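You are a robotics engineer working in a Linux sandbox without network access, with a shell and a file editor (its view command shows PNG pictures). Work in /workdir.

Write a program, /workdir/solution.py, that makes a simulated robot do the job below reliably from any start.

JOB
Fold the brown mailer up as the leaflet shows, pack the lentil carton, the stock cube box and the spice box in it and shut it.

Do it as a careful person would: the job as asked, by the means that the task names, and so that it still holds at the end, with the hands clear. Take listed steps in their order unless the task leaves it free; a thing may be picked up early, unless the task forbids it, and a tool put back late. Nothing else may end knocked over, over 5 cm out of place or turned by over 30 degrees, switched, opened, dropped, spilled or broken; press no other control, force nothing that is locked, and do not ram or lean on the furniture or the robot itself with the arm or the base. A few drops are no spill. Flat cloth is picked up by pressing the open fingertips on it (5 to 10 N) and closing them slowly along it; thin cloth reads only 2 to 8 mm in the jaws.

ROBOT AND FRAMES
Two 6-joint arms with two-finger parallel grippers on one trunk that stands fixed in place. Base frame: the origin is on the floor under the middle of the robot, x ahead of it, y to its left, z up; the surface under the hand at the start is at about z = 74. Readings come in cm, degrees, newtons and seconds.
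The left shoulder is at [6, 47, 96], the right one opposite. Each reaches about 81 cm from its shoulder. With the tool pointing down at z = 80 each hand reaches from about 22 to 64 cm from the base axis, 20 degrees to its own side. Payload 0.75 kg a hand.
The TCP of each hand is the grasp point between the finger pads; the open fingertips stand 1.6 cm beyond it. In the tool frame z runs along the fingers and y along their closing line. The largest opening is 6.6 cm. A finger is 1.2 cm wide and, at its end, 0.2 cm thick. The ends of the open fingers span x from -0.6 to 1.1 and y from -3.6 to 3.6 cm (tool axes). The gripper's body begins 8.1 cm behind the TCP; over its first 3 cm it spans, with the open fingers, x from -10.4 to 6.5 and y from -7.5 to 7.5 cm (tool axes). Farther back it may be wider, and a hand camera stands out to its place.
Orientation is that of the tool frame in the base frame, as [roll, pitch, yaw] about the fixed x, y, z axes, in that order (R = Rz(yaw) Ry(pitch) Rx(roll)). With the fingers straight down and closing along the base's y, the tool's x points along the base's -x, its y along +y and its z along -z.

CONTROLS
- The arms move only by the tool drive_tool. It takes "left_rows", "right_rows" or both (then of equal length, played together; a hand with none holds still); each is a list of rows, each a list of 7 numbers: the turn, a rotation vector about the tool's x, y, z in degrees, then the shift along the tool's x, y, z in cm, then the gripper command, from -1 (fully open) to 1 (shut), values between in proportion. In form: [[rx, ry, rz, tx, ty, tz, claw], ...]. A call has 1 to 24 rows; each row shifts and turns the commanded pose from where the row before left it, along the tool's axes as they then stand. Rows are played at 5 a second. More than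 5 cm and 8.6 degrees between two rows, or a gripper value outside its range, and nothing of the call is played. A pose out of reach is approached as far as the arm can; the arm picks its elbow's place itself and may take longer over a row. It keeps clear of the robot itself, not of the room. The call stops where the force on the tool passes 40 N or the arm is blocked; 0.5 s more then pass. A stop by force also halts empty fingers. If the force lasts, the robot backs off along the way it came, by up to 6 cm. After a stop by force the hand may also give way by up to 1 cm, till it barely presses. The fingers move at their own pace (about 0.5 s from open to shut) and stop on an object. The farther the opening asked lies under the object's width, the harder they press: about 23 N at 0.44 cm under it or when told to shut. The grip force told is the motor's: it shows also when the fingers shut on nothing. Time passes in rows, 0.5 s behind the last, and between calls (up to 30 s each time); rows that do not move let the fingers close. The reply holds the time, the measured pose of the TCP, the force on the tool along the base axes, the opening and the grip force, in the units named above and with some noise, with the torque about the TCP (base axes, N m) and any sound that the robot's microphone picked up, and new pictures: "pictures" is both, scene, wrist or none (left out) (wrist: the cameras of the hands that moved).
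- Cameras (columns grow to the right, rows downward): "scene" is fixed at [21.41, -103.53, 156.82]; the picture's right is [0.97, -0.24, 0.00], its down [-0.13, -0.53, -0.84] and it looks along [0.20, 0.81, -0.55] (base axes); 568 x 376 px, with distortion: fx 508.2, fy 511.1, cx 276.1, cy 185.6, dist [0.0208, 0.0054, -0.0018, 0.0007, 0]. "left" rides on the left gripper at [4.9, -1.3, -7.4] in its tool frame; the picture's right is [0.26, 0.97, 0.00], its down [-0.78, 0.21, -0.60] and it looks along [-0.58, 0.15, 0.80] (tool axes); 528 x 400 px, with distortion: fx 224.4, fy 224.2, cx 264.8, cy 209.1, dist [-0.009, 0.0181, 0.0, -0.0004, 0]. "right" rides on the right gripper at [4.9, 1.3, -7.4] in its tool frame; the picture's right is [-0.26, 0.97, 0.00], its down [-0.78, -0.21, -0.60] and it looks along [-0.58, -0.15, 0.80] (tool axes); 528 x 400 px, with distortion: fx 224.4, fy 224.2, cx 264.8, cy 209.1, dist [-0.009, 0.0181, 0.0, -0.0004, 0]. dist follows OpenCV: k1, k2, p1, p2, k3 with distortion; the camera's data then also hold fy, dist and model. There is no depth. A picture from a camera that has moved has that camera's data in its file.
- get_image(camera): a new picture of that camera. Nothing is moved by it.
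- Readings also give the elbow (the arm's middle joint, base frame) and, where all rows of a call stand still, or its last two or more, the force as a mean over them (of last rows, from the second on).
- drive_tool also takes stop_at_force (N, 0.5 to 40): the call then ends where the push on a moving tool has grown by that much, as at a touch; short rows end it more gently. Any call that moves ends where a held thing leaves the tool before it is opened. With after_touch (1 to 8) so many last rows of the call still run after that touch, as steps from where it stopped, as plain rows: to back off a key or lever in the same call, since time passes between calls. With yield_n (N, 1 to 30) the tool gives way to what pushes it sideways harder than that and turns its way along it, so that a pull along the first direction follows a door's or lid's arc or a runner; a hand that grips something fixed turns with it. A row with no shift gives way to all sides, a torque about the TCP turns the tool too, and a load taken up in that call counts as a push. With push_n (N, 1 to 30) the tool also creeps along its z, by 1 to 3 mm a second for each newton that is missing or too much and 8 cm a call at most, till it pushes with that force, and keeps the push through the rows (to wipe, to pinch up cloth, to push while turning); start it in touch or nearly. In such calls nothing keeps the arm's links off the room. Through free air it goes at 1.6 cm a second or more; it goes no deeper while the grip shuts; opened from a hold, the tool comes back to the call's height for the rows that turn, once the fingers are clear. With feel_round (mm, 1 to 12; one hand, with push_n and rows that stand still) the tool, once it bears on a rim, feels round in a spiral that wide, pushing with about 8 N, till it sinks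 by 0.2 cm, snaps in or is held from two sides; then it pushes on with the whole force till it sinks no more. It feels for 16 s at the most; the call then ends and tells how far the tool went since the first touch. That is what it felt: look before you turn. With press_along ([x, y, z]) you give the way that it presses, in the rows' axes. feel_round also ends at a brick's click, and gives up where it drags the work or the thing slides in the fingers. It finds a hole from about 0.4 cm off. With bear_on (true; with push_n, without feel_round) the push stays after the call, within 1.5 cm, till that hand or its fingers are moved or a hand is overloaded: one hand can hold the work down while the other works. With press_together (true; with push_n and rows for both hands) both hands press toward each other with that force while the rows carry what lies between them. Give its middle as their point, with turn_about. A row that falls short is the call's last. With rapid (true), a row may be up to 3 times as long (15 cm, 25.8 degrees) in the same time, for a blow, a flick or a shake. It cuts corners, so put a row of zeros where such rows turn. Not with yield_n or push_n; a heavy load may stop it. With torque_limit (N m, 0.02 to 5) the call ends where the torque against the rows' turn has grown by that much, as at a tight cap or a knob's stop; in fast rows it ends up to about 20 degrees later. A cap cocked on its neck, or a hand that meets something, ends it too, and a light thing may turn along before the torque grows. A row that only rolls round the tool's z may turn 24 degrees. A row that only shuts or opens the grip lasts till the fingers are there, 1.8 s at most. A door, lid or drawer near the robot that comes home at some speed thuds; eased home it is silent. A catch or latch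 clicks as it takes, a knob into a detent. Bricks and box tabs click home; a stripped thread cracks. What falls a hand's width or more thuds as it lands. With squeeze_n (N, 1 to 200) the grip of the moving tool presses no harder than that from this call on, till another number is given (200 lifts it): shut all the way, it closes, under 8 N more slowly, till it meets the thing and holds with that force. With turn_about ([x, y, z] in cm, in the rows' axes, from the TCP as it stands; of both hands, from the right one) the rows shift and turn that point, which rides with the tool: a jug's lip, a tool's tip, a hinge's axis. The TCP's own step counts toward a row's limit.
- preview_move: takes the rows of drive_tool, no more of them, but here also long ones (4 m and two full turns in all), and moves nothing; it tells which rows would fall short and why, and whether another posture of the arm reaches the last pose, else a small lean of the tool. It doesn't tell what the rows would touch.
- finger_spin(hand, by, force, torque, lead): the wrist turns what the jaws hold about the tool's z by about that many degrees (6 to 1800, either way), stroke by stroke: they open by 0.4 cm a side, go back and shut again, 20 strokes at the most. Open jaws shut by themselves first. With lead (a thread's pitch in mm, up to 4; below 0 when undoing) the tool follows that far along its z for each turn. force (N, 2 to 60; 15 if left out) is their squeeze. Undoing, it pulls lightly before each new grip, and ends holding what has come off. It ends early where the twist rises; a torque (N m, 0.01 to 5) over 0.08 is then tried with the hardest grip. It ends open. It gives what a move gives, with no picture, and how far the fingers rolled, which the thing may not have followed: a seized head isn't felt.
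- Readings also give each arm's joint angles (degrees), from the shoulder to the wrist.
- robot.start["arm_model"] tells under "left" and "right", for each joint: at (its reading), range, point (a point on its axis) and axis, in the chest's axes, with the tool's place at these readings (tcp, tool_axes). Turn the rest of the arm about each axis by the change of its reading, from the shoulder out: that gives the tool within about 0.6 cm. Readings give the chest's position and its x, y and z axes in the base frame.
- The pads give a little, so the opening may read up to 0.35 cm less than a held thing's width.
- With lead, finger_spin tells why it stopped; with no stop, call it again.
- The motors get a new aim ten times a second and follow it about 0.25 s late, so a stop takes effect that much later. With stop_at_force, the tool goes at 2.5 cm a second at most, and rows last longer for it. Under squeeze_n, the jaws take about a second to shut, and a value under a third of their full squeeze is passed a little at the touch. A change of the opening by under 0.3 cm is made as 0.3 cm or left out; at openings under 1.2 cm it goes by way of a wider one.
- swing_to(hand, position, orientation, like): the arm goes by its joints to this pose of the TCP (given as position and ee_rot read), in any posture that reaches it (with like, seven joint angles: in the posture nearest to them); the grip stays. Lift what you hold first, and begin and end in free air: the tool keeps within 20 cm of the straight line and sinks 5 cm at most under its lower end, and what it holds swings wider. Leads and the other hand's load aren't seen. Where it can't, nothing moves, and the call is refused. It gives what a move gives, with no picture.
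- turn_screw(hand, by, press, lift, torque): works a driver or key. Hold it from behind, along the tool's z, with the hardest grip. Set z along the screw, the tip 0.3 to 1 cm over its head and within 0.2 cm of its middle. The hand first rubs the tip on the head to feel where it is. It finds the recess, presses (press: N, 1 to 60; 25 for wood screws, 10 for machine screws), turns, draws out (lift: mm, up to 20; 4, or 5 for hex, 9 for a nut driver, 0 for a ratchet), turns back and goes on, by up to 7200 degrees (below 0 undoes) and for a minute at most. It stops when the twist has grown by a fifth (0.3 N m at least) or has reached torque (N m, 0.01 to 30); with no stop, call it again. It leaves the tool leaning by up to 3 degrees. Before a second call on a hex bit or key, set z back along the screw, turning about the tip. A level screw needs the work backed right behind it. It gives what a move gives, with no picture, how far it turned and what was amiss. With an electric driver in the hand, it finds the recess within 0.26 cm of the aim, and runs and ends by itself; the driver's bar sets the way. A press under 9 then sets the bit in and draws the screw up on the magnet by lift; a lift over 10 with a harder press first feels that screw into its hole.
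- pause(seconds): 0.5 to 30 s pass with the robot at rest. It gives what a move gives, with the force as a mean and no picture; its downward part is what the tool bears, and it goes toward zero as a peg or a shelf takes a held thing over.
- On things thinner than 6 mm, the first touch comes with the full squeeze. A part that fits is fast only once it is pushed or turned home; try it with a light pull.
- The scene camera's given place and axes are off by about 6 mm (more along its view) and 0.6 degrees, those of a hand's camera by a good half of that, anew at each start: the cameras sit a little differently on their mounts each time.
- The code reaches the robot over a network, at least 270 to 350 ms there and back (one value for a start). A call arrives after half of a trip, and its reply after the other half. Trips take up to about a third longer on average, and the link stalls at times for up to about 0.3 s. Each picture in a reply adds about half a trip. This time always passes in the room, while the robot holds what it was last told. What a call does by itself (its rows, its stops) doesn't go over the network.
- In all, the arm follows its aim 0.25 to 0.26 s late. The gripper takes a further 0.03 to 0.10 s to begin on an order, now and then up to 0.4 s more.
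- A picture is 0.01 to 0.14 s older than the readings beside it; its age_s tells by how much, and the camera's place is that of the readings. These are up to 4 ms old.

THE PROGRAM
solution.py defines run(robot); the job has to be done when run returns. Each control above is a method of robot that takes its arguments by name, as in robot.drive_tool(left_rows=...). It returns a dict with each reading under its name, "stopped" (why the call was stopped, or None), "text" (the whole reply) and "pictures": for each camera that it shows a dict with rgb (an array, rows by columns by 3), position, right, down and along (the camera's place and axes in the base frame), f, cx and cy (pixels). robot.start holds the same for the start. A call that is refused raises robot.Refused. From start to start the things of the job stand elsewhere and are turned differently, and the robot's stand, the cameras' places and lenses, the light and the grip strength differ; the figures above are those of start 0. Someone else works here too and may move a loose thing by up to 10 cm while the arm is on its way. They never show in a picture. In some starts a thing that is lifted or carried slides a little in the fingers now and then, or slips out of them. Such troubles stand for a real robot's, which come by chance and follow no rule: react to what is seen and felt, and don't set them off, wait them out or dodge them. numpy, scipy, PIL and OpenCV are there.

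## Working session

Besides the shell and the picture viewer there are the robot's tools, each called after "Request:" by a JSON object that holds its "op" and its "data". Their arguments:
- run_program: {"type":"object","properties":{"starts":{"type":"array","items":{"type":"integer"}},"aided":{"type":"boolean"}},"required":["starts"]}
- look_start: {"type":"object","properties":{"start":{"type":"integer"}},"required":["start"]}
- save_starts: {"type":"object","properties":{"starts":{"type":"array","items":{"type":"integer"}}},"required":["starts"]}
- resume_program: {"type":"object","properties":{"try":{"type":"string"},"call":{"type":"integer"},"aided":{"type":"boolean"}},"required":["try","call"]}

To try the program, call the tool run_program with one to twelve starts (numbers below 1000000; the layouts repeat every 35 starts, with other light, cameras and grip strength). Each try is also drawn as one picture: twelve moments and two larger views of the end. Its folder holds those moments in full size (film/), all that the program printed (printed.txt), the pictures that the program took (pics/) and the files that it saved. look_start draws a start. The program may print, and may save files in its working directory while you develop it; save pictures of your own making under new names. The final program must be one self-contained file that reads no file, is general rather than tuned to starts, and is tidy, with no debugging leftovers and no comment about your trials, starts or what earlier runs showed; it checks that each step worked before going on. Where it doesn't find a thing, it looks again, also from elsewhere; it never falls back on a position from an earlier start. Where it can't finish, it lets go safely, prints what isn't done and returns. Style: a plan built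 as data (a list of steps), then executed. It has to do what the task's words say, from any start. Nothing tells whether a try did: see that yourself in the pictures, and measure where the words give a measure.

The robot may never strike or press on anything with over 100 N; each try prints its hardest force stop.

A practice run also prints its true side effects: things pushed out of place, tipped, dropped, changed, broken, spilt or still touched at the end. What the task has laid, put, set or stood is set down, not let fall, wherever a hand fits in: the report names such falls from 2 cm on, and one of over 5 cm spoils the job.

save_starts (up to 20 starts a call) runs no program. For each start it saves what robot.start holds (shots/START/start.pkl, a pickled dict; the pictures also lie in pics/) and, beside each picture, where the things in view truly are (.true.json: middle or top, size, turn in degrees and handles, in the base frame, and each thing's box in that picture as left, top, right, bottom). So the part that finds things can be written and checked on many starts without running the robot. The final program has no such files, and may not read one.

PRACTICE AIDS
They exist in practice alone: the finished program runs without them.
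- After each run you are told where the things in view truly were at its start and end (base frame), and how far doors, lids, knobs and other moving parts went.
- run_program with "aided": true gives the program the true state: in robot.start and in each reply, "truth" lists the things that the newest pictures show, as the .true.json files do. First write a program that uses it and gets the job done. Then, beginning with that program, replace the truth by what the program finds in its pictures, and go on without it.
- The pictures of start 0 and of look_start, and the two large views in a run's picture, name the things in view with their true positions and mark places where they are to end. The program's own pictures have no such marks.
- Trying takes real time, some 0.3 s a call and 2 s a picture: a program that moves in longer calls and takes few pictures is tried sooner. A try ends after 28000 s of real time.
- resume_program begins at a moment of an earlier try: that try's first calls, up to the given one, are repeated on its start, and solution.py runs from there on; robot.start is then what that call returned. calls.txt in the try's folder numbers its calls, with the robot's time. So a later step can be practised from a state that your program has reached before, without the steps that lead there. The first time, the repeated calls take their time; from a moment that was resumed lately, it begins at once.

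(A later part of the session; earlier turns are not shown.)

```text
truly, parts that move: brown mailer left inner wall turns from 90 (shut) to 0 (open) degrees: 0 at the start, 0 to 110.5 on the way, 96.7 at the end; brown mailer right outer wall turns from 90 (shut) to 0 (open) degrees: -0 at the start, -0.2 to 90.5 on the way, 89.6 at the end; brown mailer left wall top turns from 90 (shut) to 0 (open) degrees: 0 at the start, -0.1 to 98.5 on the way, 82.5 at the end; brown mailer left outer wall turns from 90 (shut) to 0 (open) degrees: -0 at the start, -0.3 to 90.6 on the way, 89.6 at the end; brown mailer right wall top turns from 90 (shut) to 0 (open) degrees: 0 at the start, 0 to 98.8 on the way, 83.4 at the end; brown mailer right front ear turns from 90 (shut) to 0 (open) degrees: -0 at the start, -36.5 to 159.5 on the way, 89.5 at the end; brown mailer right back ear turns from 90 (shut) to 0 (open) degrees: 0 at the start, -17.3 to 161.8 on the way, 89.5 at the end; brown mailer right inner wall turns from 90 (shut) to 0 (open) degrees: 0 at the start, 0 to 109.1 on the way, 95.9 at the end
The mailer is folded, packed and shut.

start 1048: the program ran to its end; ended at 1327 s after 642 calls; force stops 0; side effects: none; picture: runs/096_start1048/film.png
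truly, at the start (base frame, cm): brown mailer middle [33.5, -8.6, 74.1], turned -77.0 degrees; lentil carton middle [45.6, 31.2, 74.9], turned -105.0 degrees; brown mailer inside top [33.9, -8.5, 74.3], turned -77.0 degrees; stock cube box middle [60.9, 12.3, 74.9], turned -82.0 degrees; spice box middle [49.2, -25.1, 74.9], turned -88.0 degrees; brown mailer left inner wall middle [29.3, 10.1, 74.1], turned to 0.0 degrees (shut 90.0, open 0.0); brown mailer left wall top middle [30.0, 7.0, 74.1], turned to 0.0 degrees (shut 90.0, open 0.0); brown mailer front wall middle [25.0, -10.5, 74.1], turned to 0.0 degrees (shut 90.0, open 0.0); brown mailer left outer wall middle [30.7, 3.9, 74.1], turned to -0.0 degrees (shut 90.0, open 0.0); brown mailer left back ear middle [39.3, 5.1, 74.1], turned to 0.0 degrees (shut 90.0, open 0.0); brown mailer right front ear middle [27.7, -22.3, 74.1], turned to -0.0 degrees (shut 90.0, open 0.0); brown mailer left front ear middle [22.4, 1.3, 74.1], turned to -0.0 degrees (shut 90.0, open 0.0); brown mailer right outer wall middle [36.3, -21.0, 74.1], turned to -0.0 degrees (shut 90.0, open 0.0); brown mailer left lid wing middle [48.3, 5.9, 74.1], turned to 0.0 degrees (shut 90.0, open 0.0); brown mailer back wall middle [42.1, -6.6, 74.1], turned to -0.0 degrees (shut 90.0, open 0.0); brown mailer right wall top middle [37.0, -24.2, 74.1], turned to 0.0 degrees (shut 90.0, open 0.0)
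truly, at the end (base frame, cm): brown mailer right wall top middle [38.4, -8.4, 80.0], turned to 84.5 degrees (shut 90.0, open 0.0); brown mailer left wall top middle [39.2, 10.6, 80.0], turned to 85.4 degrees (shut 90.0, open 0.0); brown mailer right outer wall middle [38.3, -8.7, 77.1], turned to 89.5 degrees (shut 90.0, open 0.0); brown mailer left outer wall middle [39.2, 11.0, 77.1], turned to 89.5 degrees (shut 90.0, open 0.0); brown mailer right inner wall middle [38.4, -8.0, 77.2], turned to 94.7 degrees (shut 90.0, open 0.0); brown mailer right lid wing middle [38.4, -7.3, 77.7], turned to 96.2 degrees (shut 90.0, open 0.0); brown mailer left lid wing middle [39.2, 9.7, 77.7], turned to 91.7 degrees (shut 90.0, open 0.0); brown mailer left inner wall middle [39.2, 10.3, 77.2], turned to 93.9 degrees (shut 90.0, open 0.0); eight-sided hub middle [26.0, -38.5, 77.9], turned -90.0 degrees; brown mailer lid middle [38.8, 1.1, 79.8], turned to 90.2 degrees (shut 90.0, open 0.0); brown mailer tuck flap middle [33.2, 1.4, 77.1], turned to 89.4 degrees (shut 90.0, open 0.0); brown mailer front wall middle [32.9, 1.4, 77.0], turned to 89.1 degrees (shut 90.0, open 0.0); marble foot middle [40.0, -38.5, 76.7], turned -90.0 degrees; brown mailer back wall middle [44.6, 0.9, 77.1], turned to 91.3 degrees (shut 90.0, open 0.0); yoghurt maker cover middle [34.2, 56.0, 79.6], turned 180.0 degrees; square post middle [54.5, -43.0, 75.2], turned -98.0 degrees
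truly, parts that move: brown mailer left inner wall turns from 90 (shut) to 0 (open) degrees: 0 at the start, 0 to 109.4 on the way, 93.9 at the end; brown mailer left wall top turns from 90 (shut) to 0 (open) degrees: 0 at the start, -0.1 to 98.8 on the way, 85.4 at the end; brown mailer front wall turns from 90 (shut) to 0 (open) degrees: 0 at the start, 0 to 149.3 on the way, 89.1 at the end; brown mailer left outer wall turns from 90 (shut) to 0 (open) degrees: -0 at the start, -0.2 to 90.6 on the way, 89.5 at the end; brown mailer left back ear turns from 90 (shut) to 0 (open) degrees: 0 at the start, -38 to 161.2 on the way, 89.6 at the end; brown mailer right front ear turns from 90 (shut) to 0 (open) degrees: -0 at the start, -36.8 to 159.2 on the way, 89.5 at the end; brown mailer left front ear turns from 90 (shut) to 0 (open) degrees: -0 at the start, -32.2 to 165.3 on the way, 89.5 at the end; brown mailer right outer wall turns from 90 (shut) to 0 (open) degrees: -0 at the start, -0.2 to 90.5 on the way, 89.5 at the end
The mailer is folded, packed and shut.

start 1049: the program ran to its end; ended at 1309 s after 635 calls; force stops 0; side effects: none; picture: runs/096_start1049/film.png
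truly, at the start (base frame, cm): brown mailer middle [36.0, 1.8, 74.1], turned -99.0 degrees; lentil carton middle [41.9, 32.1, 74.9], turned -119.0 degrees; brown mailer inside top [36.4, 1.7, 74.3], turned -99.0 degrees; stock cube box middle [54.1, 24.4, 74.9], turned -91.0 degrees; spice box middle [57.5, -21.5, 74.9], turned -82.0 degrees; brown mailer left inner wall middle [38.8, 20.7, 74.1], turned to 0.0 degrees (shut 90.0, open 0.0); brown mailer left wall top middle [38.3, 17.6, 74.1], turned to 0.0 degrees (shut 90.0, open 0.0); brown mailer right back ear middle [42.7, -11.5, 74.1], turned to 0.0 degrees (shut 90.0, open 0.0); brown mailer right outer wall middle [34.1, -10.8, 74.1], turned to -0.0 degrees (shut 90.0, open 0.0); brown mailer right wall top middle [33.6, -14.0, 74.1], turned to 0.0 degrees (shut 90.0, open 0.0); brown mailer right inner wall middle [33.1, -17.2, 74.1], turned to 0.0 degrees (shut 90.0, open 0.0); brown mailer left outer wall middle [37.9, 14.4, 74.1], turned to -0.0 degrees (shut 90.0, open 0.0); brown mailer left back ear middle [46.3, 12.5, 74.1], turned to 0.0 degrees (shut 90.0, open 0.0); brown mailer right lid wing middle [51.7, -11.5, 74.1], turned to 0.0 degrees (shut 90.0, open 0.0); brown mailer left front ear middle [29.2, 15.0, 74.1], turned to -0.0 degrees (shut 90.0, open 0.0); brown mailer right front ear middle [25.6, -8.9, 74.1], turned to -0.0 degrees (shut 90.0, open 0.0)
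truly, at the end (base frame, cm): brown mailer right wall top middle [38.5, -8.9, 80.0], turned to 82.3 degrees (shut 90.0, open 0.0); brown mailer left wall top middle [39.4, 10.2, 80.0], turned to 81.5 degrees (shut 90.0, open 0.0); brown mailer right outer wall middle [38.4, -9.2, 77.1], turned to 89.6 degrees (shut 90.0, open 0.0); brown mailer right inner wall middle [38.5, -8.5, 77.2], turned to 96.9 degrees (shut 90.0, open 0.0); brown mailer right lid wing middle [38.4, -7.8, 77.7], turned to 96.2 degrees (shut 90.0, open 0.0); brown mailer left outer wall middle [39.4, 10.5, 77.1], turned to 89.6 degrees (shut 90.0, open 0.0); brown mailer left lid wing middle [39.3, 9.3, 77.7], turned to 92.4 degrees (shut 90.0, open 0.0); brown mailer left inner wall middle [39.4, 9.8, 77.2], turned to 97.7 degrees (shut 90.0, open 0.0); eight-sided hub middle [26.0, -38.5, 77.9], turned -90.0 degrees; brown mailer lid middle [38.9, 0.6, 79.9], turned to 89.6 degrees (shut 90.0, open 0.0); brown mailer tuck flap middle [33.3, 0.9, 77.2], turned to 90.0 degrees (shut 90.0, open 0.0); brown mailer front wall middle [33.0, 0.9, 77.0], turned to 89.1 degrees (shut 90.0, open 0.0); marble foot middle [40.0, -38.5, 76.7], turned -90.0 degrees; brown mailer back wall middle [44.7, 0.4, 77.1], turned to 91.3 degrees (shut 90.0, open 0.0); square post middle [54.5, -43.0, 75.2], turned -98.0 degrees; yoghurt maker cover middle [34.2, 56.0, 79.6], turned 180.0 degrees
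truly, parts that move: brown mailer left inner wall turns from 90 (shut) to 0 (open) degrees: 0 at the start, 0 to 110.4 on the way, 97.7 at the end; brown mailer left wall top turns from 90 (shut) to 0 (open) degrees: 0 at the start, -0.2 to 98.8 on the way, 81.5 at the end; brown mailer right back ear turns from 90 (shut) to 0 (open) degrees: 0 at the start, -16.2 to 160.6 on the way, 89.5 at the end; brown mailer right outer wall turns from 90 (shut) to 0 (open) degrees: -0 at the start, -0.2 to 90.5 on the way, 89.6 at the end; brown mailer right wall top turns from 90 (shut) to 0 (open) degrees: 0 at the start, -0.2 to 98.8 on the way, 82.3 at the end; brown mailer right inner wall turns from 90 (shut) to 0 (open) degrees: 0 at the start, 0 to 110 on the way, 96.9 at the end; brown mailer left outer wall turns from 90 (shut) to 0 (open) degrees: -0 at the start, -0.2 to 90.6 on the way, 89.6 at the end; brown mailer left back ear turns from 90 (shut) to 0 (open) degrees: 0 at the start, -38.4 to 160 on the way, 89.5 at the end
The mailer is folded, packed and shut.

start 1050: the program ran to its end; ended at 1257 s after 610 calls; force stops 0; side effects: none; picture: runs/096_start1050/film.png
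truly, at the start (base frame, cm): brown mailer middle [33.6, -3.4, 74.1], turned -93.0 degrees; lentil carton middle [42.1, 25.1, 74.9], turned -101.0 degrees; brown mailer inside top [34.0, -3.4, 74.3], turned -93.0 degrees; stock cube box middle [47.4, 14.7, 74.9], turned -113.0 degrees; spice box middle [50.0, -24.7, 74.9], turned -75.0 degrees; brown mailer right outer wall middle [33.0, -16.1, 74.1], turned to -0.0 degrees (shut 90.0, open 0.0); brown mailer right wall top middle [32.8, -19.4, 74.1], turned to 0.0 degrees (shut 90.0, open 0.0); brown mailer right back ear middle [41.7, -15.9, 74.1], turned to 0.0 degrees (shut 90.0, open 0.0); brown mailer right front ear middle [24.4, -15.0, 74.1], turned to -0.0 degrees (shut 90.0, open 0.0); brown mailer right inner wall middle [32.7, -22.5, 74.1], turned to 0.0 degrees (shut 90.0, open 0.0); brown mailer back wall middle [42.4, -3.8, 74.1], turned to -0.0 degrees (shut 90.0, open 0.0); brown mailer front wall middle [24.9, -2.9, 74.1], turned to 0.0 degrees (shut 90.0, open 0.0); brown mailer left front ear middle [25.6, 9.1, 74.1], turned to -0.0 degrees (shut 90.0, open 0.0); brown mailer left outer wall middle [34.3, 9.4, 74.1], turned to -0.0 degrees (shut 90.0, open 0.0); brown mailer left wall top middle [34.4, 12.6, 74.1], turned to 0.0 degrees (shut 90.0, open 0.0); brown mailer left inner wall middle [34.6, 15.8, 74.1], turned to 0.0 degrees (shut 90.0, open 0.0)
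truly, at the end (base frame, cm): brown mailer right wall top middle [38.6, -8.1, 80.0], turned to 82.2 degrees (shut 90.0, open 0.0); brown mailer left wall top middle [38.7, 10.9, 80.0], turned to 88.9 degrees (shut 90.0, open 0.0); brown mailer right outer wall middle [38.6, -8.4, 77.1], turned to 89.6 degrees (shut 90.0, open 0.0); brown mailer left outer wall middle [38.7, 11.3, 77.1], turned to 89.5 degrees (shut 90.0, open 0.0); brown mailer right inner wall middle [38.6, -7.7, 77.2], turned to 97.0 degrees (shut 90.0, open 0.0); brown mailer left inner wall middle [38.7, 10.6, 77.1], turned to 90.4 degrees (shut 90.0, open 0.0); brown mailer right lid wing middle [38.6, -7.0, 77.6], turned to 98.6 degrees (shut 90.0, open 0.0); brown mailer left lid wing middle [38.7, 10.0, 77.6], turned to 94.0 degrees (shut 90.0, open 0.0); eight-sided hub middle [26.0, -38.5, 77.9], turned -90.0 degrees; brown mailer lid middle [38.7, 1.4, 79.7], turned to 91.0 degrees (shut 90.0, open 0.0); brown mailer front wall middle [32.7, 1.5, 77.0], turned to 89.1 degrees (shut 90.0, open 0.0); brown mailer tuck flap middle [33.0, 1.5, 76.9], turned to 88.5 degrees (shut 90.0, open 0.0); marble foot middle [40.0, -38.5, 76.7], turned -90.0 degrees; brown mailer back wall middle [44.5, 1.4, 77.1], turned to 91.3 degrees (shut 90.0, open 0.0); yoghurt maker cover middle [34.2, 56.0, 79.6], turned 180.0 degrees; square post middle [54.5, -43.0, 75.2], turned -98.0 degrees
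truly, parts that move: brown mailer right outer wall turns from 90 (shut) to 0 (open) degrees: -0 at the start, -0.2 to 90.6 on the way, 89.6 at the end; brown mailer right wall top turns from 90 (shut) to 0 (open) degrees: 0 at the start, -0.1 to 98.7 on the way, 82.2 at the end; brown mailer right back ear turns from 90 (shut) to 0 (open) degrees: 0 at the start, -17 to 162.1 on the way, 89.5 at the end; brown mailer right front ear turns from 90 (shut) to 0 (open) degrees: -0 at the start, -37.1 to 161.7 on the way, 89.5 at the end; brown mailer right inner wall turns from 90 (shut) to 0 (open) degrees: 0 at the start, 0 to 109.8 on the way, 97 at the end; brown mailer back wall turns from 90 (shut) to 0 (open) degrees: -0 at the start, -0 to 149.4 on the way, 91.3 at the end; brown mailer front wall turns from 90 (shut) to 0 (open) degrees: 0 at the start, 0 to 149 on the way, 89.1 at the end; brown mailer left front ear turns from 90 (shut) to 0 (open) degrees: -0 at the start, -30.8 to 164.5 on the way, 89.5 at the end
The mailer is folded, packed and shut.

start 1051: the program ran to its end; ended at 1288 s after 612 calls; force stops 0; side effects: none; picture: runs/096_start1051/film.png
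truly, at the start (base frame, cm): brown mailer middle [31.2, -1.5, 74.1], turned -68.0 degrees; lentil carton middle [43.7, 27.7, 74.9], turned -89.0 degrees; brown mailer inside top [31.6, -1.4, 74.3], turned -68.0 degrees; stock cube box middle [53.2, 21.8, 74.9], turned -88.0 degrees; spice box middle [54.1, -15.7, 74.9], turned -126.0 degrees; brown mailer left lid wing middle [43.3, 15.2, 74.1], turned to 0.0 degrees (shut 90.0, open 0.0); brown mailer left back ear middle [34.6, 13.0, 74.1], turned to 0.0 degrees (shut 90.0, open 0.0); brown mailer right outer wall middle [36.1, -13.3, 74.1], turned to -0.0 degrees (shut 90.0, open 0.0); brown mailer right wall top middle [37.3, -16.3, 74.1], turned to 0.0 degrees (shut 90.0, open 0.0); brown mailer right front ear middle [27.8, -16.0, 74.1], turned to -0.0 degrees (shut 90.0, open 0.0); brown mailer left inner wall middle [23.9, 16.2, 74.1], turned to 0.0 degrees (shut 90.0, open 0.0); brown mailer right inner wall middle [38.5, -19.2, 74.1], turned to 0.0 degrees (shut 90.0, open 0.0); brown mailer left wall top middle [25.1, 13.3, 74.1], turned to 0.0 degrees (shut 90.0, open 0.0); brown mailer lid middle [47.3, 5.1, 74.1], turned to -0.0 degrees (shut 90.0, open 0.0); brown mailer right back ear middle [43.8, -9.4, 74.1], turned to 0.0 degrees (shut 90.0, open 0.0); brown mailer tuck flap middle [55.0, 8.3, 74.1], turned to -0.0 degrees (shut 90.0, open 0.0)
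truly, at the end (base frame, cm): brown mailer right wall top middle [39.2, -7.7, 80.0], turned to 81.2 degrees (shut 90.0, open 0.0); brown mailer left wall top middle [39.6, 11.3, 79.9], turned to 91.7 degrees (shut 90.0, open 0.0); brown mailer right outer wall middle [39.2, -8.0, 77.1], turned to 89.6 degrees (shut 90.0, open 0.0); brown mailer left outer wall middle [39.6, 11.7, 77.1], turned to 89.5 degrees (shut 90.0, open 0.0); brown mailer right inner wall middle [39.2, -7.3, 77.2], turned to 98.0 degrees (shut 90.0, open 0.0); brown mailer left lid wing middle [39.5, 10.4, 77.6], turned to 92.8 degrees (shut 90.0, open 0.0); brown mailer left inner wall middle [39.6, 11.0, 77.1], turned to 87.6 degrees (shut 90.0, open 0.0); brown mailer right lid wing middle [39.2, -6.7, 77.6], turned to 95.9 degrees (shut 90.0, open 0.0); eight-sided hub middle [26.0, -38.5, 77.9], turned -90.0 degrees; brown mailer lid middle [39.4, 1.8, 79.7], turned to 91.0 degrees (shut 90.0, open 0.0); brown mailer front wall middle [33.4, 1.9, 77.0], turned to 89.1 degrees (shut 90.0, open 0.0); brown mailer tuck flap middle [33.7, 1.9, 76.9], turned to 88.6 degrees (shut 90.0, open 0.0); marble foot middle [40.0, -38.5, 76.7], turned -90.0 degrees; brown mailer back wall middle [45.2, 1.7, 77.1], turned to 91.3 degrees (shut 90.0, open 0.0); yoghurt maker cover middle [34.2, 56.0, 79.6], turned 180.0 degrees; square post middle [54.5, -43.0, 75.2], turned -98.0 degrees
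truly, parts that move: brown mailer left lid wing turns from 90 (shut) to 0 (open) degrees: 0 at the start, 0 to 161.2 on the way, 92.8 at the end; brown mailer left back ear turns from 90 (shut) to 0 (open) degrees: 0 at the start, -39.5 to 162.7 on the way, 89.5 at the end; brown mailer right outer wall turns from 90 (shut) to 0 (open) degrees: -0 at the start, -0.2 to 90.5 on the way, 89.6 at the end; brown mailer right wall top turns from 90 (shut) to 0 (open) degrees: 0 at the start, -0.1 to 98.2 on the way, 81.2 at the end; brown mailer right front ear turns from 90 (shut) to 0 (open) degrees: -0 at the start, -37.2 to 159.4 on the way, 89.5 at the end; brown mailer left inner wall turns from 90 (shut) to 0 (open) degrees: 0 at the start, 0 to 109.3 on the way, 87.6 at the end; brown mailer right inner wall turns from 90 (shut) to 0 (open) degrees: 0 at the start, -0.1 to 108 on the way, 98 at the end; brown mailer left wall top turns from 90 (shut) to 0 (open) degrees: 0 at the start, -0.1 to 98.7 on the way, 91.7 at the end
The mailer is folded, packed and shut.

start 1052: the program ran to its end; ended at 1327 s after 625 calls; force stops 0; side effects: none; picture: runs/096_start1052/film.png
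truly, at the start (base frame, cm): brown mailer middle [28.7, -0.3, 74.1], turned -72.0 degrees; lentil carton middle [52.8, 27.2, 74.9], turned -98.0 degrees; brown mailer inside top [29.1, -0.2, 74.3], turned -72.0 degrees; stock cube box middle [58.7, 16.8, 74.9], turned -73.0 degrees; spice box middle [57.2, -24.7, 74.9], turned -84.0 degrees; brown mailer right outer wall middle [32.6, -12.4, 74.1], turned to -0.0 degrees (shut 90.0, open 0.0); brown mailer right wall top middle [33.6, -15.5, 74.1], turned to 0.0 degrees (shut 90.0, open 0.0); brown mailer right inner wall middle [34.6, -18.5, 74.1], turned to 0.0 degrees (shut 90.0, open 0.0); brown mailer right back ear middle [40.6, -9.1, 74.1], turned to 0.0 degrees (shut 90.0, open 0.0); brown mailer right front ear middle [24.2, -14.5, 74.1], turned to -0.0 degrees (shut 90.0, open 0.0); brown mailer back wall middle [37.1, 2.4, 74.1], turned to -0.0 degrees (shut 90.0, open 0.0); brown mailer front wall middle [20.3, -3.0, 74.1], turned to 0.0 degrees (shut 90.0, open 0.0); brown mailer right lid wing middle [48.7, -5.2, 74.1], turned to 0.0 degrees (shut 90.0, open 0.0); brown mailer lid middle [45.3, 5.1, 74.1], turned to -0.0 degrees (shut 90.0, open 0.0); brown mailer left back ear middle [33.2, 13.9, 74.1], turned to 0.0 degrees (shut 90.0, open 0.0); brown mailer left wall top middle [23.7, 14.9, 74.1], turned to 0.0 degrees (shut 90.0, open 0.0)
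truly, at the end (base frame, cm): brown mailer left wall top middle [38.8, 11.0, 80.0], turned to 87.3 degrees (shut 90.0, open 0.0); brown mailer right wall top middle [39.2, -8.0, 80.0], turned to 80.5 degrees (shut 90.0, open 0.0); brown mailer left outer wall middle [38.7, 11.3, 77.1], turned to 89.5 degrees (shut 90.0, open 0.0); brown mailer left inner wall middle [38.8, 10.6, 77.1], turned to 92.0 degrees (shut 90.0, open 0.0); brown mailer left lid wing middle [38.8, 10.1, 77.6], turned to 93.2 degrees (shut 90.0, open 0.0); brown mailer right outer wall middle [39.2, -8.4, 77.1], turned to 89.6 degrees (shut 90.0, open 0.0); brown mailer right inner wall middle [39.2, -7.6, 77.2], turned to 98.7 degrees (shut 90.0, open 0.0); brown mailer right lid wing middle [39.2, -6.9, 77.6], turned to 99.5 degrees (shut 90.0, open 0.0); eight-sided hub middle [26.0, -38.5, 77.9], turned -90.0 degrees; brown mailer lid middle [39.0, 1.5, 79.7], turned to 91.0 degrees (shut 90.0, open 0.0); brown mailer front wall middle [33.1, 1.3, 77.0], turned to 89.1 degrees (shut 90.0, open 0.0); brown mailer tuck flap middle [33.4, 1.4, 76.9], turned to 88.5 degrees (shut 90.0, open 0.0); marble foot middle [40.0, -38.5, 76.7], turned -90.0 degrees; brown mailer back wall middle [44.8, 1.6, 77.1], turned to 91.3 degrees (shut 90.0, open 0.0); yoghurt maker cover middle [34.2, 56.0, 79.6], turned 180.0 degrees; square post middle [54.5, -43.0, 75.2], turned -98.0 degrees
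truly, parts that move: brown mailer right outer wall turns from 90 (shut) to 0 (open) degrees: -0 at the start, -0.2 to 90.5 on the way, 89.6 at the end; brown mailer right wall top turns from 90 (shut) to 0 (open) degrees: 0 at the start, -0.1 to 98.9 on the way, 80.5 at the end; brown mailer right inner wall turns from 90 (shut) to 0 (open) degrees: 0 at the start, 0 to 109.3 on the way, 98.7 at the end; brown mailer right back ear turns from 90 (shut) to 0 (open) degrees: 0 at the start, -16 to 163.2 on the way, 89.5 at the end; brown mailer right front ear turns from 90 (shut) to 0 (open) degrees: -0 at the start, -36.5 to 156.4 on the way, 89.5 at the end; brown mailer back wall turns from 90 (shut) to 0 (open) degrees: -0 at the start, -0 to 149 on the way, 91.3 at the end; brown mailer front wall turns from 90 (shut) to 0 (open) degrees: 0 at the start, 0 to 148.8 on the way, 89.1 at the end; brown mailer right lid wing turns from 90 (shut) to 0 (open) degrees: 0 at the start, -1.6 to 172 on the way, 99.5 at the end
The mailer is folded, packed and shut.

start 1053: the program ran to its end; ended at 1361 s after 652 calls; force stops 0; side effects: none; picture: runs/096_start1053/film.png
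truly, at the start (base frame, cm): brown mailer middle [36.3, -7.9, 74.1], turned -66.0 degrees; lentil carton middle [42.5, 26.2, 74.9], turned -60.0 degrees; brown mailer inside top [36.7, -7.7, 74.3], turned -66.0 degrees; stock cube box middle [46.7, 18.0, 74.9], turned -91.0 degrees; spice box middle [54.0, -23.8, 74.9], turned -83.0 degrees; brown mailer left wall top middle [29.7, 6.7, 74.1], turned to 0.0 degrees (shut 90.0, open 0.0); brown mailer left inner wall middle [28.4, 9.6, 74.1], turned to 0.0 degrees (shut 90.0, open 0.0); brown mailer left back ear middle [39.2, 6.7, 74.1], turned to 0.0 degrees (shut 90.0, open 0.0); brown mailer left outer wall middle [31.0, 3.7, 74.1], turned to -0.0 degrees (shut 90.0, open 0.0); brown mailer left lid wing middle [47.8, 9.2, 74.1], turned to 0.0 degrees (shut 90.0, open 0.0); brown mailer left front ear middle [23.4, -0.4, 74.1], turned to -0.0 degrees (shut 90.0, open 0.0); brown mailer back wall middle [44.3, -4.2, 74.1], turned to -0.0 degrees (shut 90.0, open 0.0); brown mailer front wall middle [28.3, -11.5, 74.1], turned to 0.0 degrees (shut 90.0, open 0.0); brown mailer lid middle [52.2, -0.7, 74.1], turned to -0.0 degrees (shut 90.0, open 0.0); brown mailer right front ear middle [33.4, -22.5, 74.1], turned to -0.0 degrees (shut 90.0, open 0.0); brown mailer right outer wall middle [41.6, -19.5, 74.1], turned to -0.0 degrees (shut 90.0, open 0.0)
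truly, at the end (base frame, cm): brown mailer middle [39.0, 0.9, 74.1], turned -92.0 degrees; brown mailer right wall top middle [38.8, -8.6, 80.0], turned to 82.4 degrees (shut 90.0, open 0.0); brown mailer left wall top middle [39.3, 10.4, 80.0], turned to 82.7 degrees (shut 90.0, open 0.0); brown mailer right outer wall middle [38.8, -8.9, 77.1], turned to 89.6 degrees (shut 90.0, open 0.0); brown mailer right inner wall middle [38.8, -8.2, 77.2], turned to 96.8 degrees (shut 90.0, open 0.0); brown mailer left outer wall middle [39.3, 10.8, 77.1], turned to 89.6 degrees (shut 90.0, open 0.0); brown mailer right lid wing middle [38.8, -7.5, 77.7], turned to 96.5 degrees (shut 90.0, open 0.0); brown mailer left lid wing middle [39.2, 9.5, 77.7], turned to 92.3 degrees (shut 90.0, open 0.0); brown mailer left inner wall middle [39.3, 10.0, 77.2], turned to 96.5 degrees (shut 90.0, open 0.0); eight-sided hub middle [26.0, -38.5, 77.9], turned -90.0 degrees; brown mailer lid middle [39.1, 0.9, 79.8], turned to 89.8 degrees (shut 90.0, open 0.0); brown mailer tuck flap middle [33.4, 1.1, 77.2], turned to 89.8 degrees (shut 90.0, open 0.0); brown mailer front wall middle [33.1, 1.1, 77.0], turned to 89.1 degrees (shut 90.0, open 0.0); marble foot middle [40.0, -38.5, 76.7], turned -90.0 degrees; brown mailer back wall middle [44.9, 0.8, 77.1], turned to 91.2 degrees (shut 90.0, open 0.0); yoghurt maker cover middle [34.2, 56.0, 79.6], turned 180.0 degrees
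truly, parts that move: brown mailer left wall top turns from 90 (shut) to 0 (open) degrees: 0 at the start, 0 to 98.5 on the way, 82.7 at the end; brown mailer left inner wall turns from 90 (shut) to 0 (open) degrees: 0 at the start, -0.1 to 109.4 on the way, 96.5 at the end; brown mailer left back ear turns from 90 (shut) to 0 (open) degrees: 0 at the start, -38.5 to 164.1 on the way, 89.5 at the end; brown mailer left outer wall turns from 90 (shut) to 0 (open) degrees: -0 at the start, -0.2 to 90.6 on the way, 89.6 at the end; brown mailer left lid wing turns from 90 (shut) to 0 (open) degrees: 0 at the start, 0 to 160.5 on the way, 92.3 at the end; brown mailer left front ear turns from 90 (shut) to 0 (open) degrees: -0 at the start, -31 to 161.5 on the way, 89.5 at the end; brown mailer back wall turns from 90 (shut) to 0 (open) degrees: -0 at the start, -0 to 148.6 on the way, 91.2 at the end; brown mailer front wall turns from 90 (shut) to 0 (open) degrees: 0 at the start, 0 to 149 on the way, 89.1 at the end
The mailer is folded, packed and shut.

start 1054: the program ran to its end; ended at 1268 s after 621 calls; force stops 0; side effects: none; picture: runs/096_start1054/film.png
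truly, at the start (base frame, cm): brown mailer middle [32.6, 4.9, 74.1], turned -109.0 degrees; lentil carton middle [48.7, 27.7, 74.9], turned -96.0 degrees; brown mailer inside top [33.0, 4.8, 74.3], turned -109.0 degrees; stock cube box middle [51.7, 17.3, 74.9], turned -76.0 degrees; spice box middle [42.0, -19.0, 74.9], turned -110.0 degrees; brown mailer right back ear middle [36.8, -9.4, 74.1], turned to 0.0 degrees (shut 90.0, open 0.0); brown mailer right wall top middle [27.4, -10.2, 74.1], turned to 0.0 degrees (shut 90.0, open 0.0); brown mailer right outer wall middle [28.4, -7.1, 74.1], turned to -0.0 degrees (shut 90.0, open 0.0); brown mailer right inner wall middle [26.3, -13.2, 74.1], turned to 0.0 degrees (shut 90.0, open 0.0); brown mailer right lid wing middle [45.7, -11.1, 74.1], turned to 0.0 degrees (shut 90.0, open 0.0); brown mailer left wall top middle [37.9, 20.0, 74.1], turned to 0.0 degrees (shut 90.0, open 0.0); brown mailer left inner wall middle [38.9, 23.0, 74.1], turned to 0.0 degrees (shut 90.0, open 0.0); brown mailer left outer wall middle [36.8, 16.9, 74.1], turned to -0.0 degrees (shut 90.0, open 0.0); brown mailer left front ear middle [28.4, 19.2, 74.1], turned to -0.0 degrees (shut 90.0, open 0.0); brown mailer back wall middle [41.0, 2.0, 74.1], turned to -0.0 degrees (shut 90.0, open 0.0); brown mailer right front ear middle [20.5, -3.7, 74.1], turned to -0.0 degrees (shut 90.0, open 0.0)
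truly, at the end (base frame, cm): brown mailer right wall top middle [38.8, -7.8, 80.0], turned to 83.4 degrees (shut 90.0, open 0.0); brown mailer left wall top middle [39.0, 11.3, 79.9], turned to 93.6 degrees (shut 90.0, open 0.0); brown mailer right outer wall middle [38.8, -8.1, 77.1], turned to 89.6 degrees (shut 90.0, open 0.0); brown mailer left outer wall middle [39.0, 11.6, 77.1], turned to 89.5 degrees (shut 90.0, open 0.0); brown mailer right inner wall middle [38.8, -7.4, 77.2], turned to 95.8 degrees (shut 90.0, open 0.0); brown mailer left lid wing middle [39.0, 10.3, 77.6], turned to 93.9 degrees (shut 90.0, open 0.0); brown mailer left inner wall middle [39.0, 10.9, 77.1], turned to 85.7 degrees (shut 90.0, open 0.0); brown mailer right lid wing middle [38.8, -6.7, 77.6], turned to 96.2 degrees (shut 90.0, open 0.0); eight-sided hub middle [26.0, -38.5, 77.9], turned -90.0 degrees; brown mailer lid middle [39.0, 1.8, 79.7], turned to 91.0 degrees (shut 90.0, open 0.0); brown mailer front wall middle [33.0, 1.8, 77.0], turned to 89.1 degrees (shut 90.0, open 0.0); brown mailer tuck flap middle [33.3, 1.8, 76.9], turned to 88.6 degrees (shut 90.0, open 0.0); marble foot middle [40.0, -38.5, 76.7], turned -90.0 degrees; brown mailer back wall middle [44.8, 1.7, 77.1], turned to 91.3 degrees (shut 90.0, open 0.0); yoghurt maker cover middle [34.2, 56.0, 79.6], turned 180.0 degrees; square post middle [54.5, -43.0, 75.2], turned -98.0 degrees
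truly, parts that move: brown mailer right back ear turns from 90 (shut) to 0 (open) degrees: 0 at the start, -13.3 to 160.6 on the way, 89.5 at the end; brown mailer right wall top turns from 90 (shut) to 0 (open) degrees: 0 at the start, 0 to 98.3 on the way, 83.4 at the end; brown mailer right outer wall turns from 90 (shut) to 0 (open) degrees: -0 at the start, -0.2 to 90.5 on the way, 89.6 at the end; brown mailer right inner wall turns from 90 (shut) to 0 (open) degrees: 0 at the start, 0 to 110.1 on the way, 95.8 at the end; brown mailer right lid wing turns from 90 (shut) to 0 (open) degrees: 0 at the start, -1.6 to 166.7 on the way, 96.2 at the end; brown mailer left wall top turns from 90 (shut) to 0 (open) degrees: 0 at the start, -0.1 to 98.5 on the way, 93.6 at the end; brown mailer left inner wall turns from 90 (shut) to 0 (open) degrees: 0 at the start, 0 to 106.6 on the way, 85.7 at the end; brown mailer left outer wall turns from 90 (shut) to 0 (open) degrees: -0 at the start, -0.2 to 90.6 on the way, 89.5 at the end
The mailer is folded, packed and shut.

start 1055: the program ran to its end; ended at 1343 s after 639 calls; force stops 0; side effects: none; picture: runs/096_start1055/film.png
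truly, at the start (base frame, cm): brown mailer middle [29.2, -2.8, 74.1], turned -75.0 degrees; lentil carton middle [48.7, 30.6, 74.9], turned -96.0 degrees; brown mailer inside top [29.6, -2.7, 74.3], turned -75.0 degrees; stock cube box middle [54.7, 21.3, 74.9], turned -87.0 degrees; spice box middle [54.9, -13.3, 74.9], turned -57.0 degrees; brown mailer left back ear middle [34.6, 11.1, 74.1], turned to 0.0 degrees (shut 90.0, open 0.0); brown mailer left lid wing middle [43.5, 12.1, 74.1], turned to 0.0 degrees (shut 90.0, open 0.0); brown mailer left inner wall middle [24.4, 15.7, 74.1], turned to 0.0 degrees (shut 90.0, open 0.0); brown mailer left wall top middle [25.2, 12.6, 74.1], turned to 0.0 degrees (shut 90.0, open 0.0); brown mailer left outer wall middle [26.0, 9.5, 74.1], turned to -0.0 degrees (shut 90.0, open 0.0); brown mailer front wall middle [20.7, -5.0, 74.1], turned to 0.0 degrees (shut 90.0, open 0.0); brown mailer back wall middle [37.8, -0.6, 74.1], turned to -0.0 degrees (shut 90.0, open 0.0); brown mailer right outer wall middle [32.5, -15.2, 74.1], turned to -0.0 degrees (shut 90.0, open 0.0); brown mailer right front ear middle [23.9, -16.7, 74.1], turned to -0.0 degrees (shut 90.0, open 0.0); brown mailer lid middle [46.1, 1.6, 74.1], turned to -0.0 degrees (shut 90.0, open 0.0); brown mailer left front ear middle [17.8, 6.7, 74.1], turned to -0.0 degrees (shut 90.0, open 0.0)
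truly, at the end (base frame, cm): brown mailer right wall top middle [38.3, -8.6, 80.0], turned to 81.2 degrees (shut 90.0, open 0.0); brown mailer left wall top middle [38.6, 10.4, 80.0], turned to 84.1 degrees (shut 90.0, open 0.0); brown mailer right outer wall middle [38.3, -9.0, 77.1], turned to 89.6 degrees (shut 90.0, open 0.0); brown mailer left outer wall middle [38.6, 10.7, 77.1], turned to 89.5 degrees (shut 90.0, open 0.0); brown mailer right inner wall middle [38.3, -8.2, 77.2], turned to 98.0 degrees (shut 90.0, open 0.0); brown mailer right lid wing middle [38.3, -7.6, 77.6], turned to 95.3 degrees (shut 90.0, open 0.0); brown mailer left inner wall middle [38.5, 10.0, 77.2], turned to 95.2 degrees (shut 90.0, open 0.0); brown mailer left lid wing middle [38.5, 9.5, 77.6], turned to 92.3 degrees (shut 90.0, open 0.0); eight-sided hub middle [26.0, -38.5, 77.9], turned -90.0 degrees; brown mailer lid middle [38.5, 0.9, 79.7], turned to 91.0 degrees (shut 90.0, open 0.0); brown mailer front wall middle [32.5, 1.0, 77.0], turned to 89.1 degrees (shut 90.0, open 0.0); brown mailer tuck flap middle [32.8, 1.0, 76.9], turned to 88.6 degrees (shut 90.0, open 0.0); marble foot middle [40.0, -38.5, 76.7], turned -90.0 degrees; brown mailer back wall middle [44.3, 0.8, 77.1], turned to 91.3 degrees (shut 90.0, open 0.0); yoghurt maker cover middle [34.2, 56.0, 79.6], turned 180.0 degrees; square post middle [54.5, -43.0, 75.2], turned -98.0 degrees
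truly, parts that move: brown mailer left back ear turns from 90 (shut) to 0 (open) degrees: 0 at the start, -38.3 to 161.7 on the way, 89.5 at the end; brown mailer left lid wing turns from 90 (shut) to 0 (open) degrees: 0 at the start, 0 to 160.3 on the way, 92.3 at the end; brown mailer left inner wall turns from 90 (shut) to 0 (open) degrees: 0 at the start, 0 to 109.9 on the way, 95.2 at the end; brown mailer left wall top turns from 90 (shut) to 0 (open) degrees: 0 at the start, -0.1 to 98.7 on the way, 84.1 at the end; brown mailer left outer wall turns from 90 (shut) to 0 (open) degrees: -0 at the start, -0.2 to 90.6 on the way, 89.5 at the end; brown mailer front wall turns from 90 (shut) to 0 (open) degrees: 0 at the start, 0 to 149.4 on the way, 89.1 at the end; brown mailer back wall turns from 90 (shut) to 0 (open) degrees: -0 at the start, -0 to 148.6 on the way, 91.3 at the end; brown mailer right outer wall turns from 90 (shut) to 0 (open) degrees: -0 at the start, -0.2 to 90.5 on the way, 89.6 at the end
The mailer is folded, packed and shut.

start 1056: the program ran to its end; ended at 1332 s after 641 calls; force stops 0; side effects: none; picture: runs/096_start1056/film.png
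truly, at the start (base frame, cm): brown mailer middle [29.8, 1.0, 74.1], turned -74.0 degrees; lentil carton middle [42.2, 23.9, 74.9], turned -113.0 degrees; brown mailer inside top [30.1, 1.1, 74.3], turned -74.0 degrees; stock cube box middle [52.4, 22.4, 74.9], turned -86.0 degrees; spice box middle [58.7, -8.1, 74.9], turned -80.0 degrees; brown mailer right outer wall middle [33.2, -11.2, 74.1], turned to -0.0 degrees (shut 90.0, open 0.0); brown mailer right wall top middle [34.1, -14.3, 74.1], turned to 0.0 degrees (shut 90.0, open 0.0); brown mailer right inner wall middle [35.0, -17.4, 74.1], turned to 0.0 degrees (shut 90.0, open 0.0); brown mailer right back ear middle [41.4, -8.3, 74.1], turned to 0.0 degrees (shut 90.0, open 0.0); brown mailer right front ear middle [24.7, -13.0, 74.1], turned to -0.0 degrees (shut 90.0, open 0.0); brown mailer back wall middle [38.2, 3.4, 74.1], turned to -0.0 degrees (shut 90.0, open 0.0); brown mailer front wall middle [21.3, -1.3, 74.1], turned to 0.0 degrees (shut 90.0, open 0.0); brown mailer right lid wing middle [49.6, -4.6, 74.1], turned to 0.0 degrees (shut 90.0, open 0.0); brown mailer lid middle [46.5, 5.8, 74.1], turned to -0.0 degrees (shut 90.0, open 0.0); brown mailer left back ear middle [34.8, 15.0, 74.1], turned to 0.0 degrees (shut 90.0, open 0.0); brown mailer left lid wing middle [43.7, 16.2, 74.1], turned to 0.0 degrees (shut 90.0, open 0.0)
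truly, at the end (base frame, cm): brown mailer right wall top middle [38.8, -8.6, 80.0], turned to 82.8 degrees (shut 90.0, open 0.0); brown mailer left wall top middle [38.9, 10.5, 80.0], turned to 81.3 degrees (shut 90.0, open 0.0); brown mailer right outer wall middle [38.8, -8.9, 77.1], turned to 89.6 degrees (shut 90.0, open 0.0); brown mailer left outer wall middle [38.9, 10.8, 77.1], turned to 89.6 degrees (shut 90.0, open 0.0); brown mailer right inner wall middle [38.8, -8.2, 77.2], turned to 96.5 degrees (shut 90.0, open 0.0); brown mailer left inner wall middle [38.9, 10.1, 77.2], turned to 97.9 degrees (shut 90.0, open 0.0); brown mailer right lid wing middle [38.8, -7.4, 77.6], turned to 98.1 degrees (shut 90.0, open 0.0); brown mailer left lid wing middle [38.9, 9.5, 77.6], turned to 93.9 degrees (shut 90.0, open 0.0); eight-sided hub middle [26.0, -38.5, 77.9], turned -90.0 degrees; brown mailer lid middle [38.9, 1.0, 79.7], turned to 91.1 degrees (shut 90.0, open 0.0); brown mailer front wall middle [32.9, 1.0, 77.0], turned to 89.2 degrees (shut 90.0, open 0.0); brown mailer tuck flap middle [33.2, 1.0, 76.9], turned to 88.5 degrees (shut 90.0, open 0.0); marble foot middle [40.0, -38.5, 76.7], turned -90.0 degrees; brown mailer back wall middle [44.7, 0.9, 77.1], turned to 91.2 degrees (shut 90.0, open 0.0); yoghurt maker cover middle [34.2, 56.0, 79.6], turned 180.0 degrees; square post middle [54.5, -43.0, 75.2], turned -98.0 degrees
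truly, parts that move: brown mailer right outer wall turns from 90 (shut) to 0 (open) degrees: -0 at the start, -0.2 to 90.5 on the way, 89.6 at the end; brown mailer right wall top turns from 90 (shut) to 0 (open) degrees: 0 at the start, -0.1 to 98.8 on the way, 82.8 at the end; brown mailer right inner wall turns from 90 (shut) to 0 (open) degrees: 0 at the start, 0 to 109.1 on the way, 96.5 at the end; brown mailer right back ear turns from 90 (shut) to 0 (open) degrees: 0 at the start, -17.3 to 162.8 on the way, 89.5 at the end; brown mailer right front ear turns from 90 (shut) to 0 (open) degrees: -0 at the start, -36.3 to 159.8 on the way, 89.5 at the end; brown mailer back wall turns from 90 (shut) to 0 (open) degrees: -0 at the start, -0.1 to 149.5 on the way, 91.2 at the end; brown mailer front wall turns from 90 (shut) to 0 (open) degrees: 0 at the start, 0 to 148.6 on the way, 89.2 at the end; brown mailer right lid wing turns from 90 (shut) to 0 (open) degrees: 0 at the start, -2.7 to 170.2 on the way, 98.1 at the end
The mailer is folded, packed and shut.
```

```bash
cd /workdir && ls runs/096_start1038 && cat runs/096_start1038/printed.txt && ls runs/096_start1038/pics | tail -40 && tail -60 runs/096_start1038/calls.txt | cut -c1-220
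```

```text
calls.txt
film
film.png
pics
printed.txt
solution.py
Could not make room for the wings: it does not look right.
Not done: make room for the wings; crease the tuck flap; fold the left wing in; fold the right wing in; set the box straight; shut the lid.
515_left.json
515_left.png
520_left.json
520_left.png
542_right.json
542_right.png
564_right.json
564_right.png
566_scene.json
566_scene.png
569_right.json
569_right.png
571_right.json
571_right.png
585_right.json
585_right.png
617_right.json
617_right.png
619_right.json
619_right.png
646_right.json
646_right.png
648_right.json
648_right.png
666_right.json
666_right.png
668_right.json
668_right.png
684_right.json
684_right.png
686_right.json
686_right.png
707_right.json
707_right.png
709_right.json
709_right.png
727_right.json
727_right.png
729_right.json
729_right.png
619 1280.1 s drive_tool
620 1285.8 s drive_tool
621 1287.1 s drive_tool
622 1288.2 s swing_to
623 1291.2 s drive_tool
624 1292.3 s drive_tool
625 1293.4 s drive_tool
626 1296.3 s drive_tool
627 1298.8 s drive_tool
628 1302.0 s drive_tool
629 1305.7 s drive_tool
630 1308.1 s swing_to
631 1311.2 s drive_tool
632 1313.2 s drive_tool
633 1313.6 s get_image
634 1315.6 s drive_tool
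635 1315.9 s get_image
636 1320.5 s drive_tool
637 1326.3 s drive_tool
638 1327.8 s drive_tool
639 1328.8 s swing_to
640 1331.9 s drive_tool
641 1332.9 s drive_tool
642 1334.0 s drive_tool
643 1335.2 s drive_tool
644 1338.0 s drive_tool
645 1339.2 s drive_tool
646 1340.2 s drive_tool
647 1341.2 s drive_tool
648 1342.4 s drive_tool
649 1343.4 s drive_tool
650 1345.9 s drive_tool
651 1349.3 s drive_tool
652 1352.9 s drive_tool
653 1355.3 s swing_to
654 1358.3 s drive_tool
655 1360.2 s drive_tool
656 1360.7 s get_image
657 1362.7 s drive_tool
658 1363.1 s get_image
659 1367.9 s drive_tool
660 1373.5 s drive_tool
661 1374.8 s drive_tool
662 1375.9 s swing_to
663 1379.0 s drive_tool
664 1380.0 s drive_tool
665 1381.1 s drive_tool
666 1382.1 s drive_tool
667 1385.1 s drive_tool
668 1386.2 s drive_tool
669 1388.7 s drive_tool
670 1392.2 s drive_tool
671 1395.9 s drive_tool
672 1398.3 s swing_to
673 1401.3 s drive_tool
674 1403.3 s drive_tool
675 1403.6 s get_image
676 1405.6 s drive_tool
677 1405.9 s get_image
678 1410.6 s drive_tool
```

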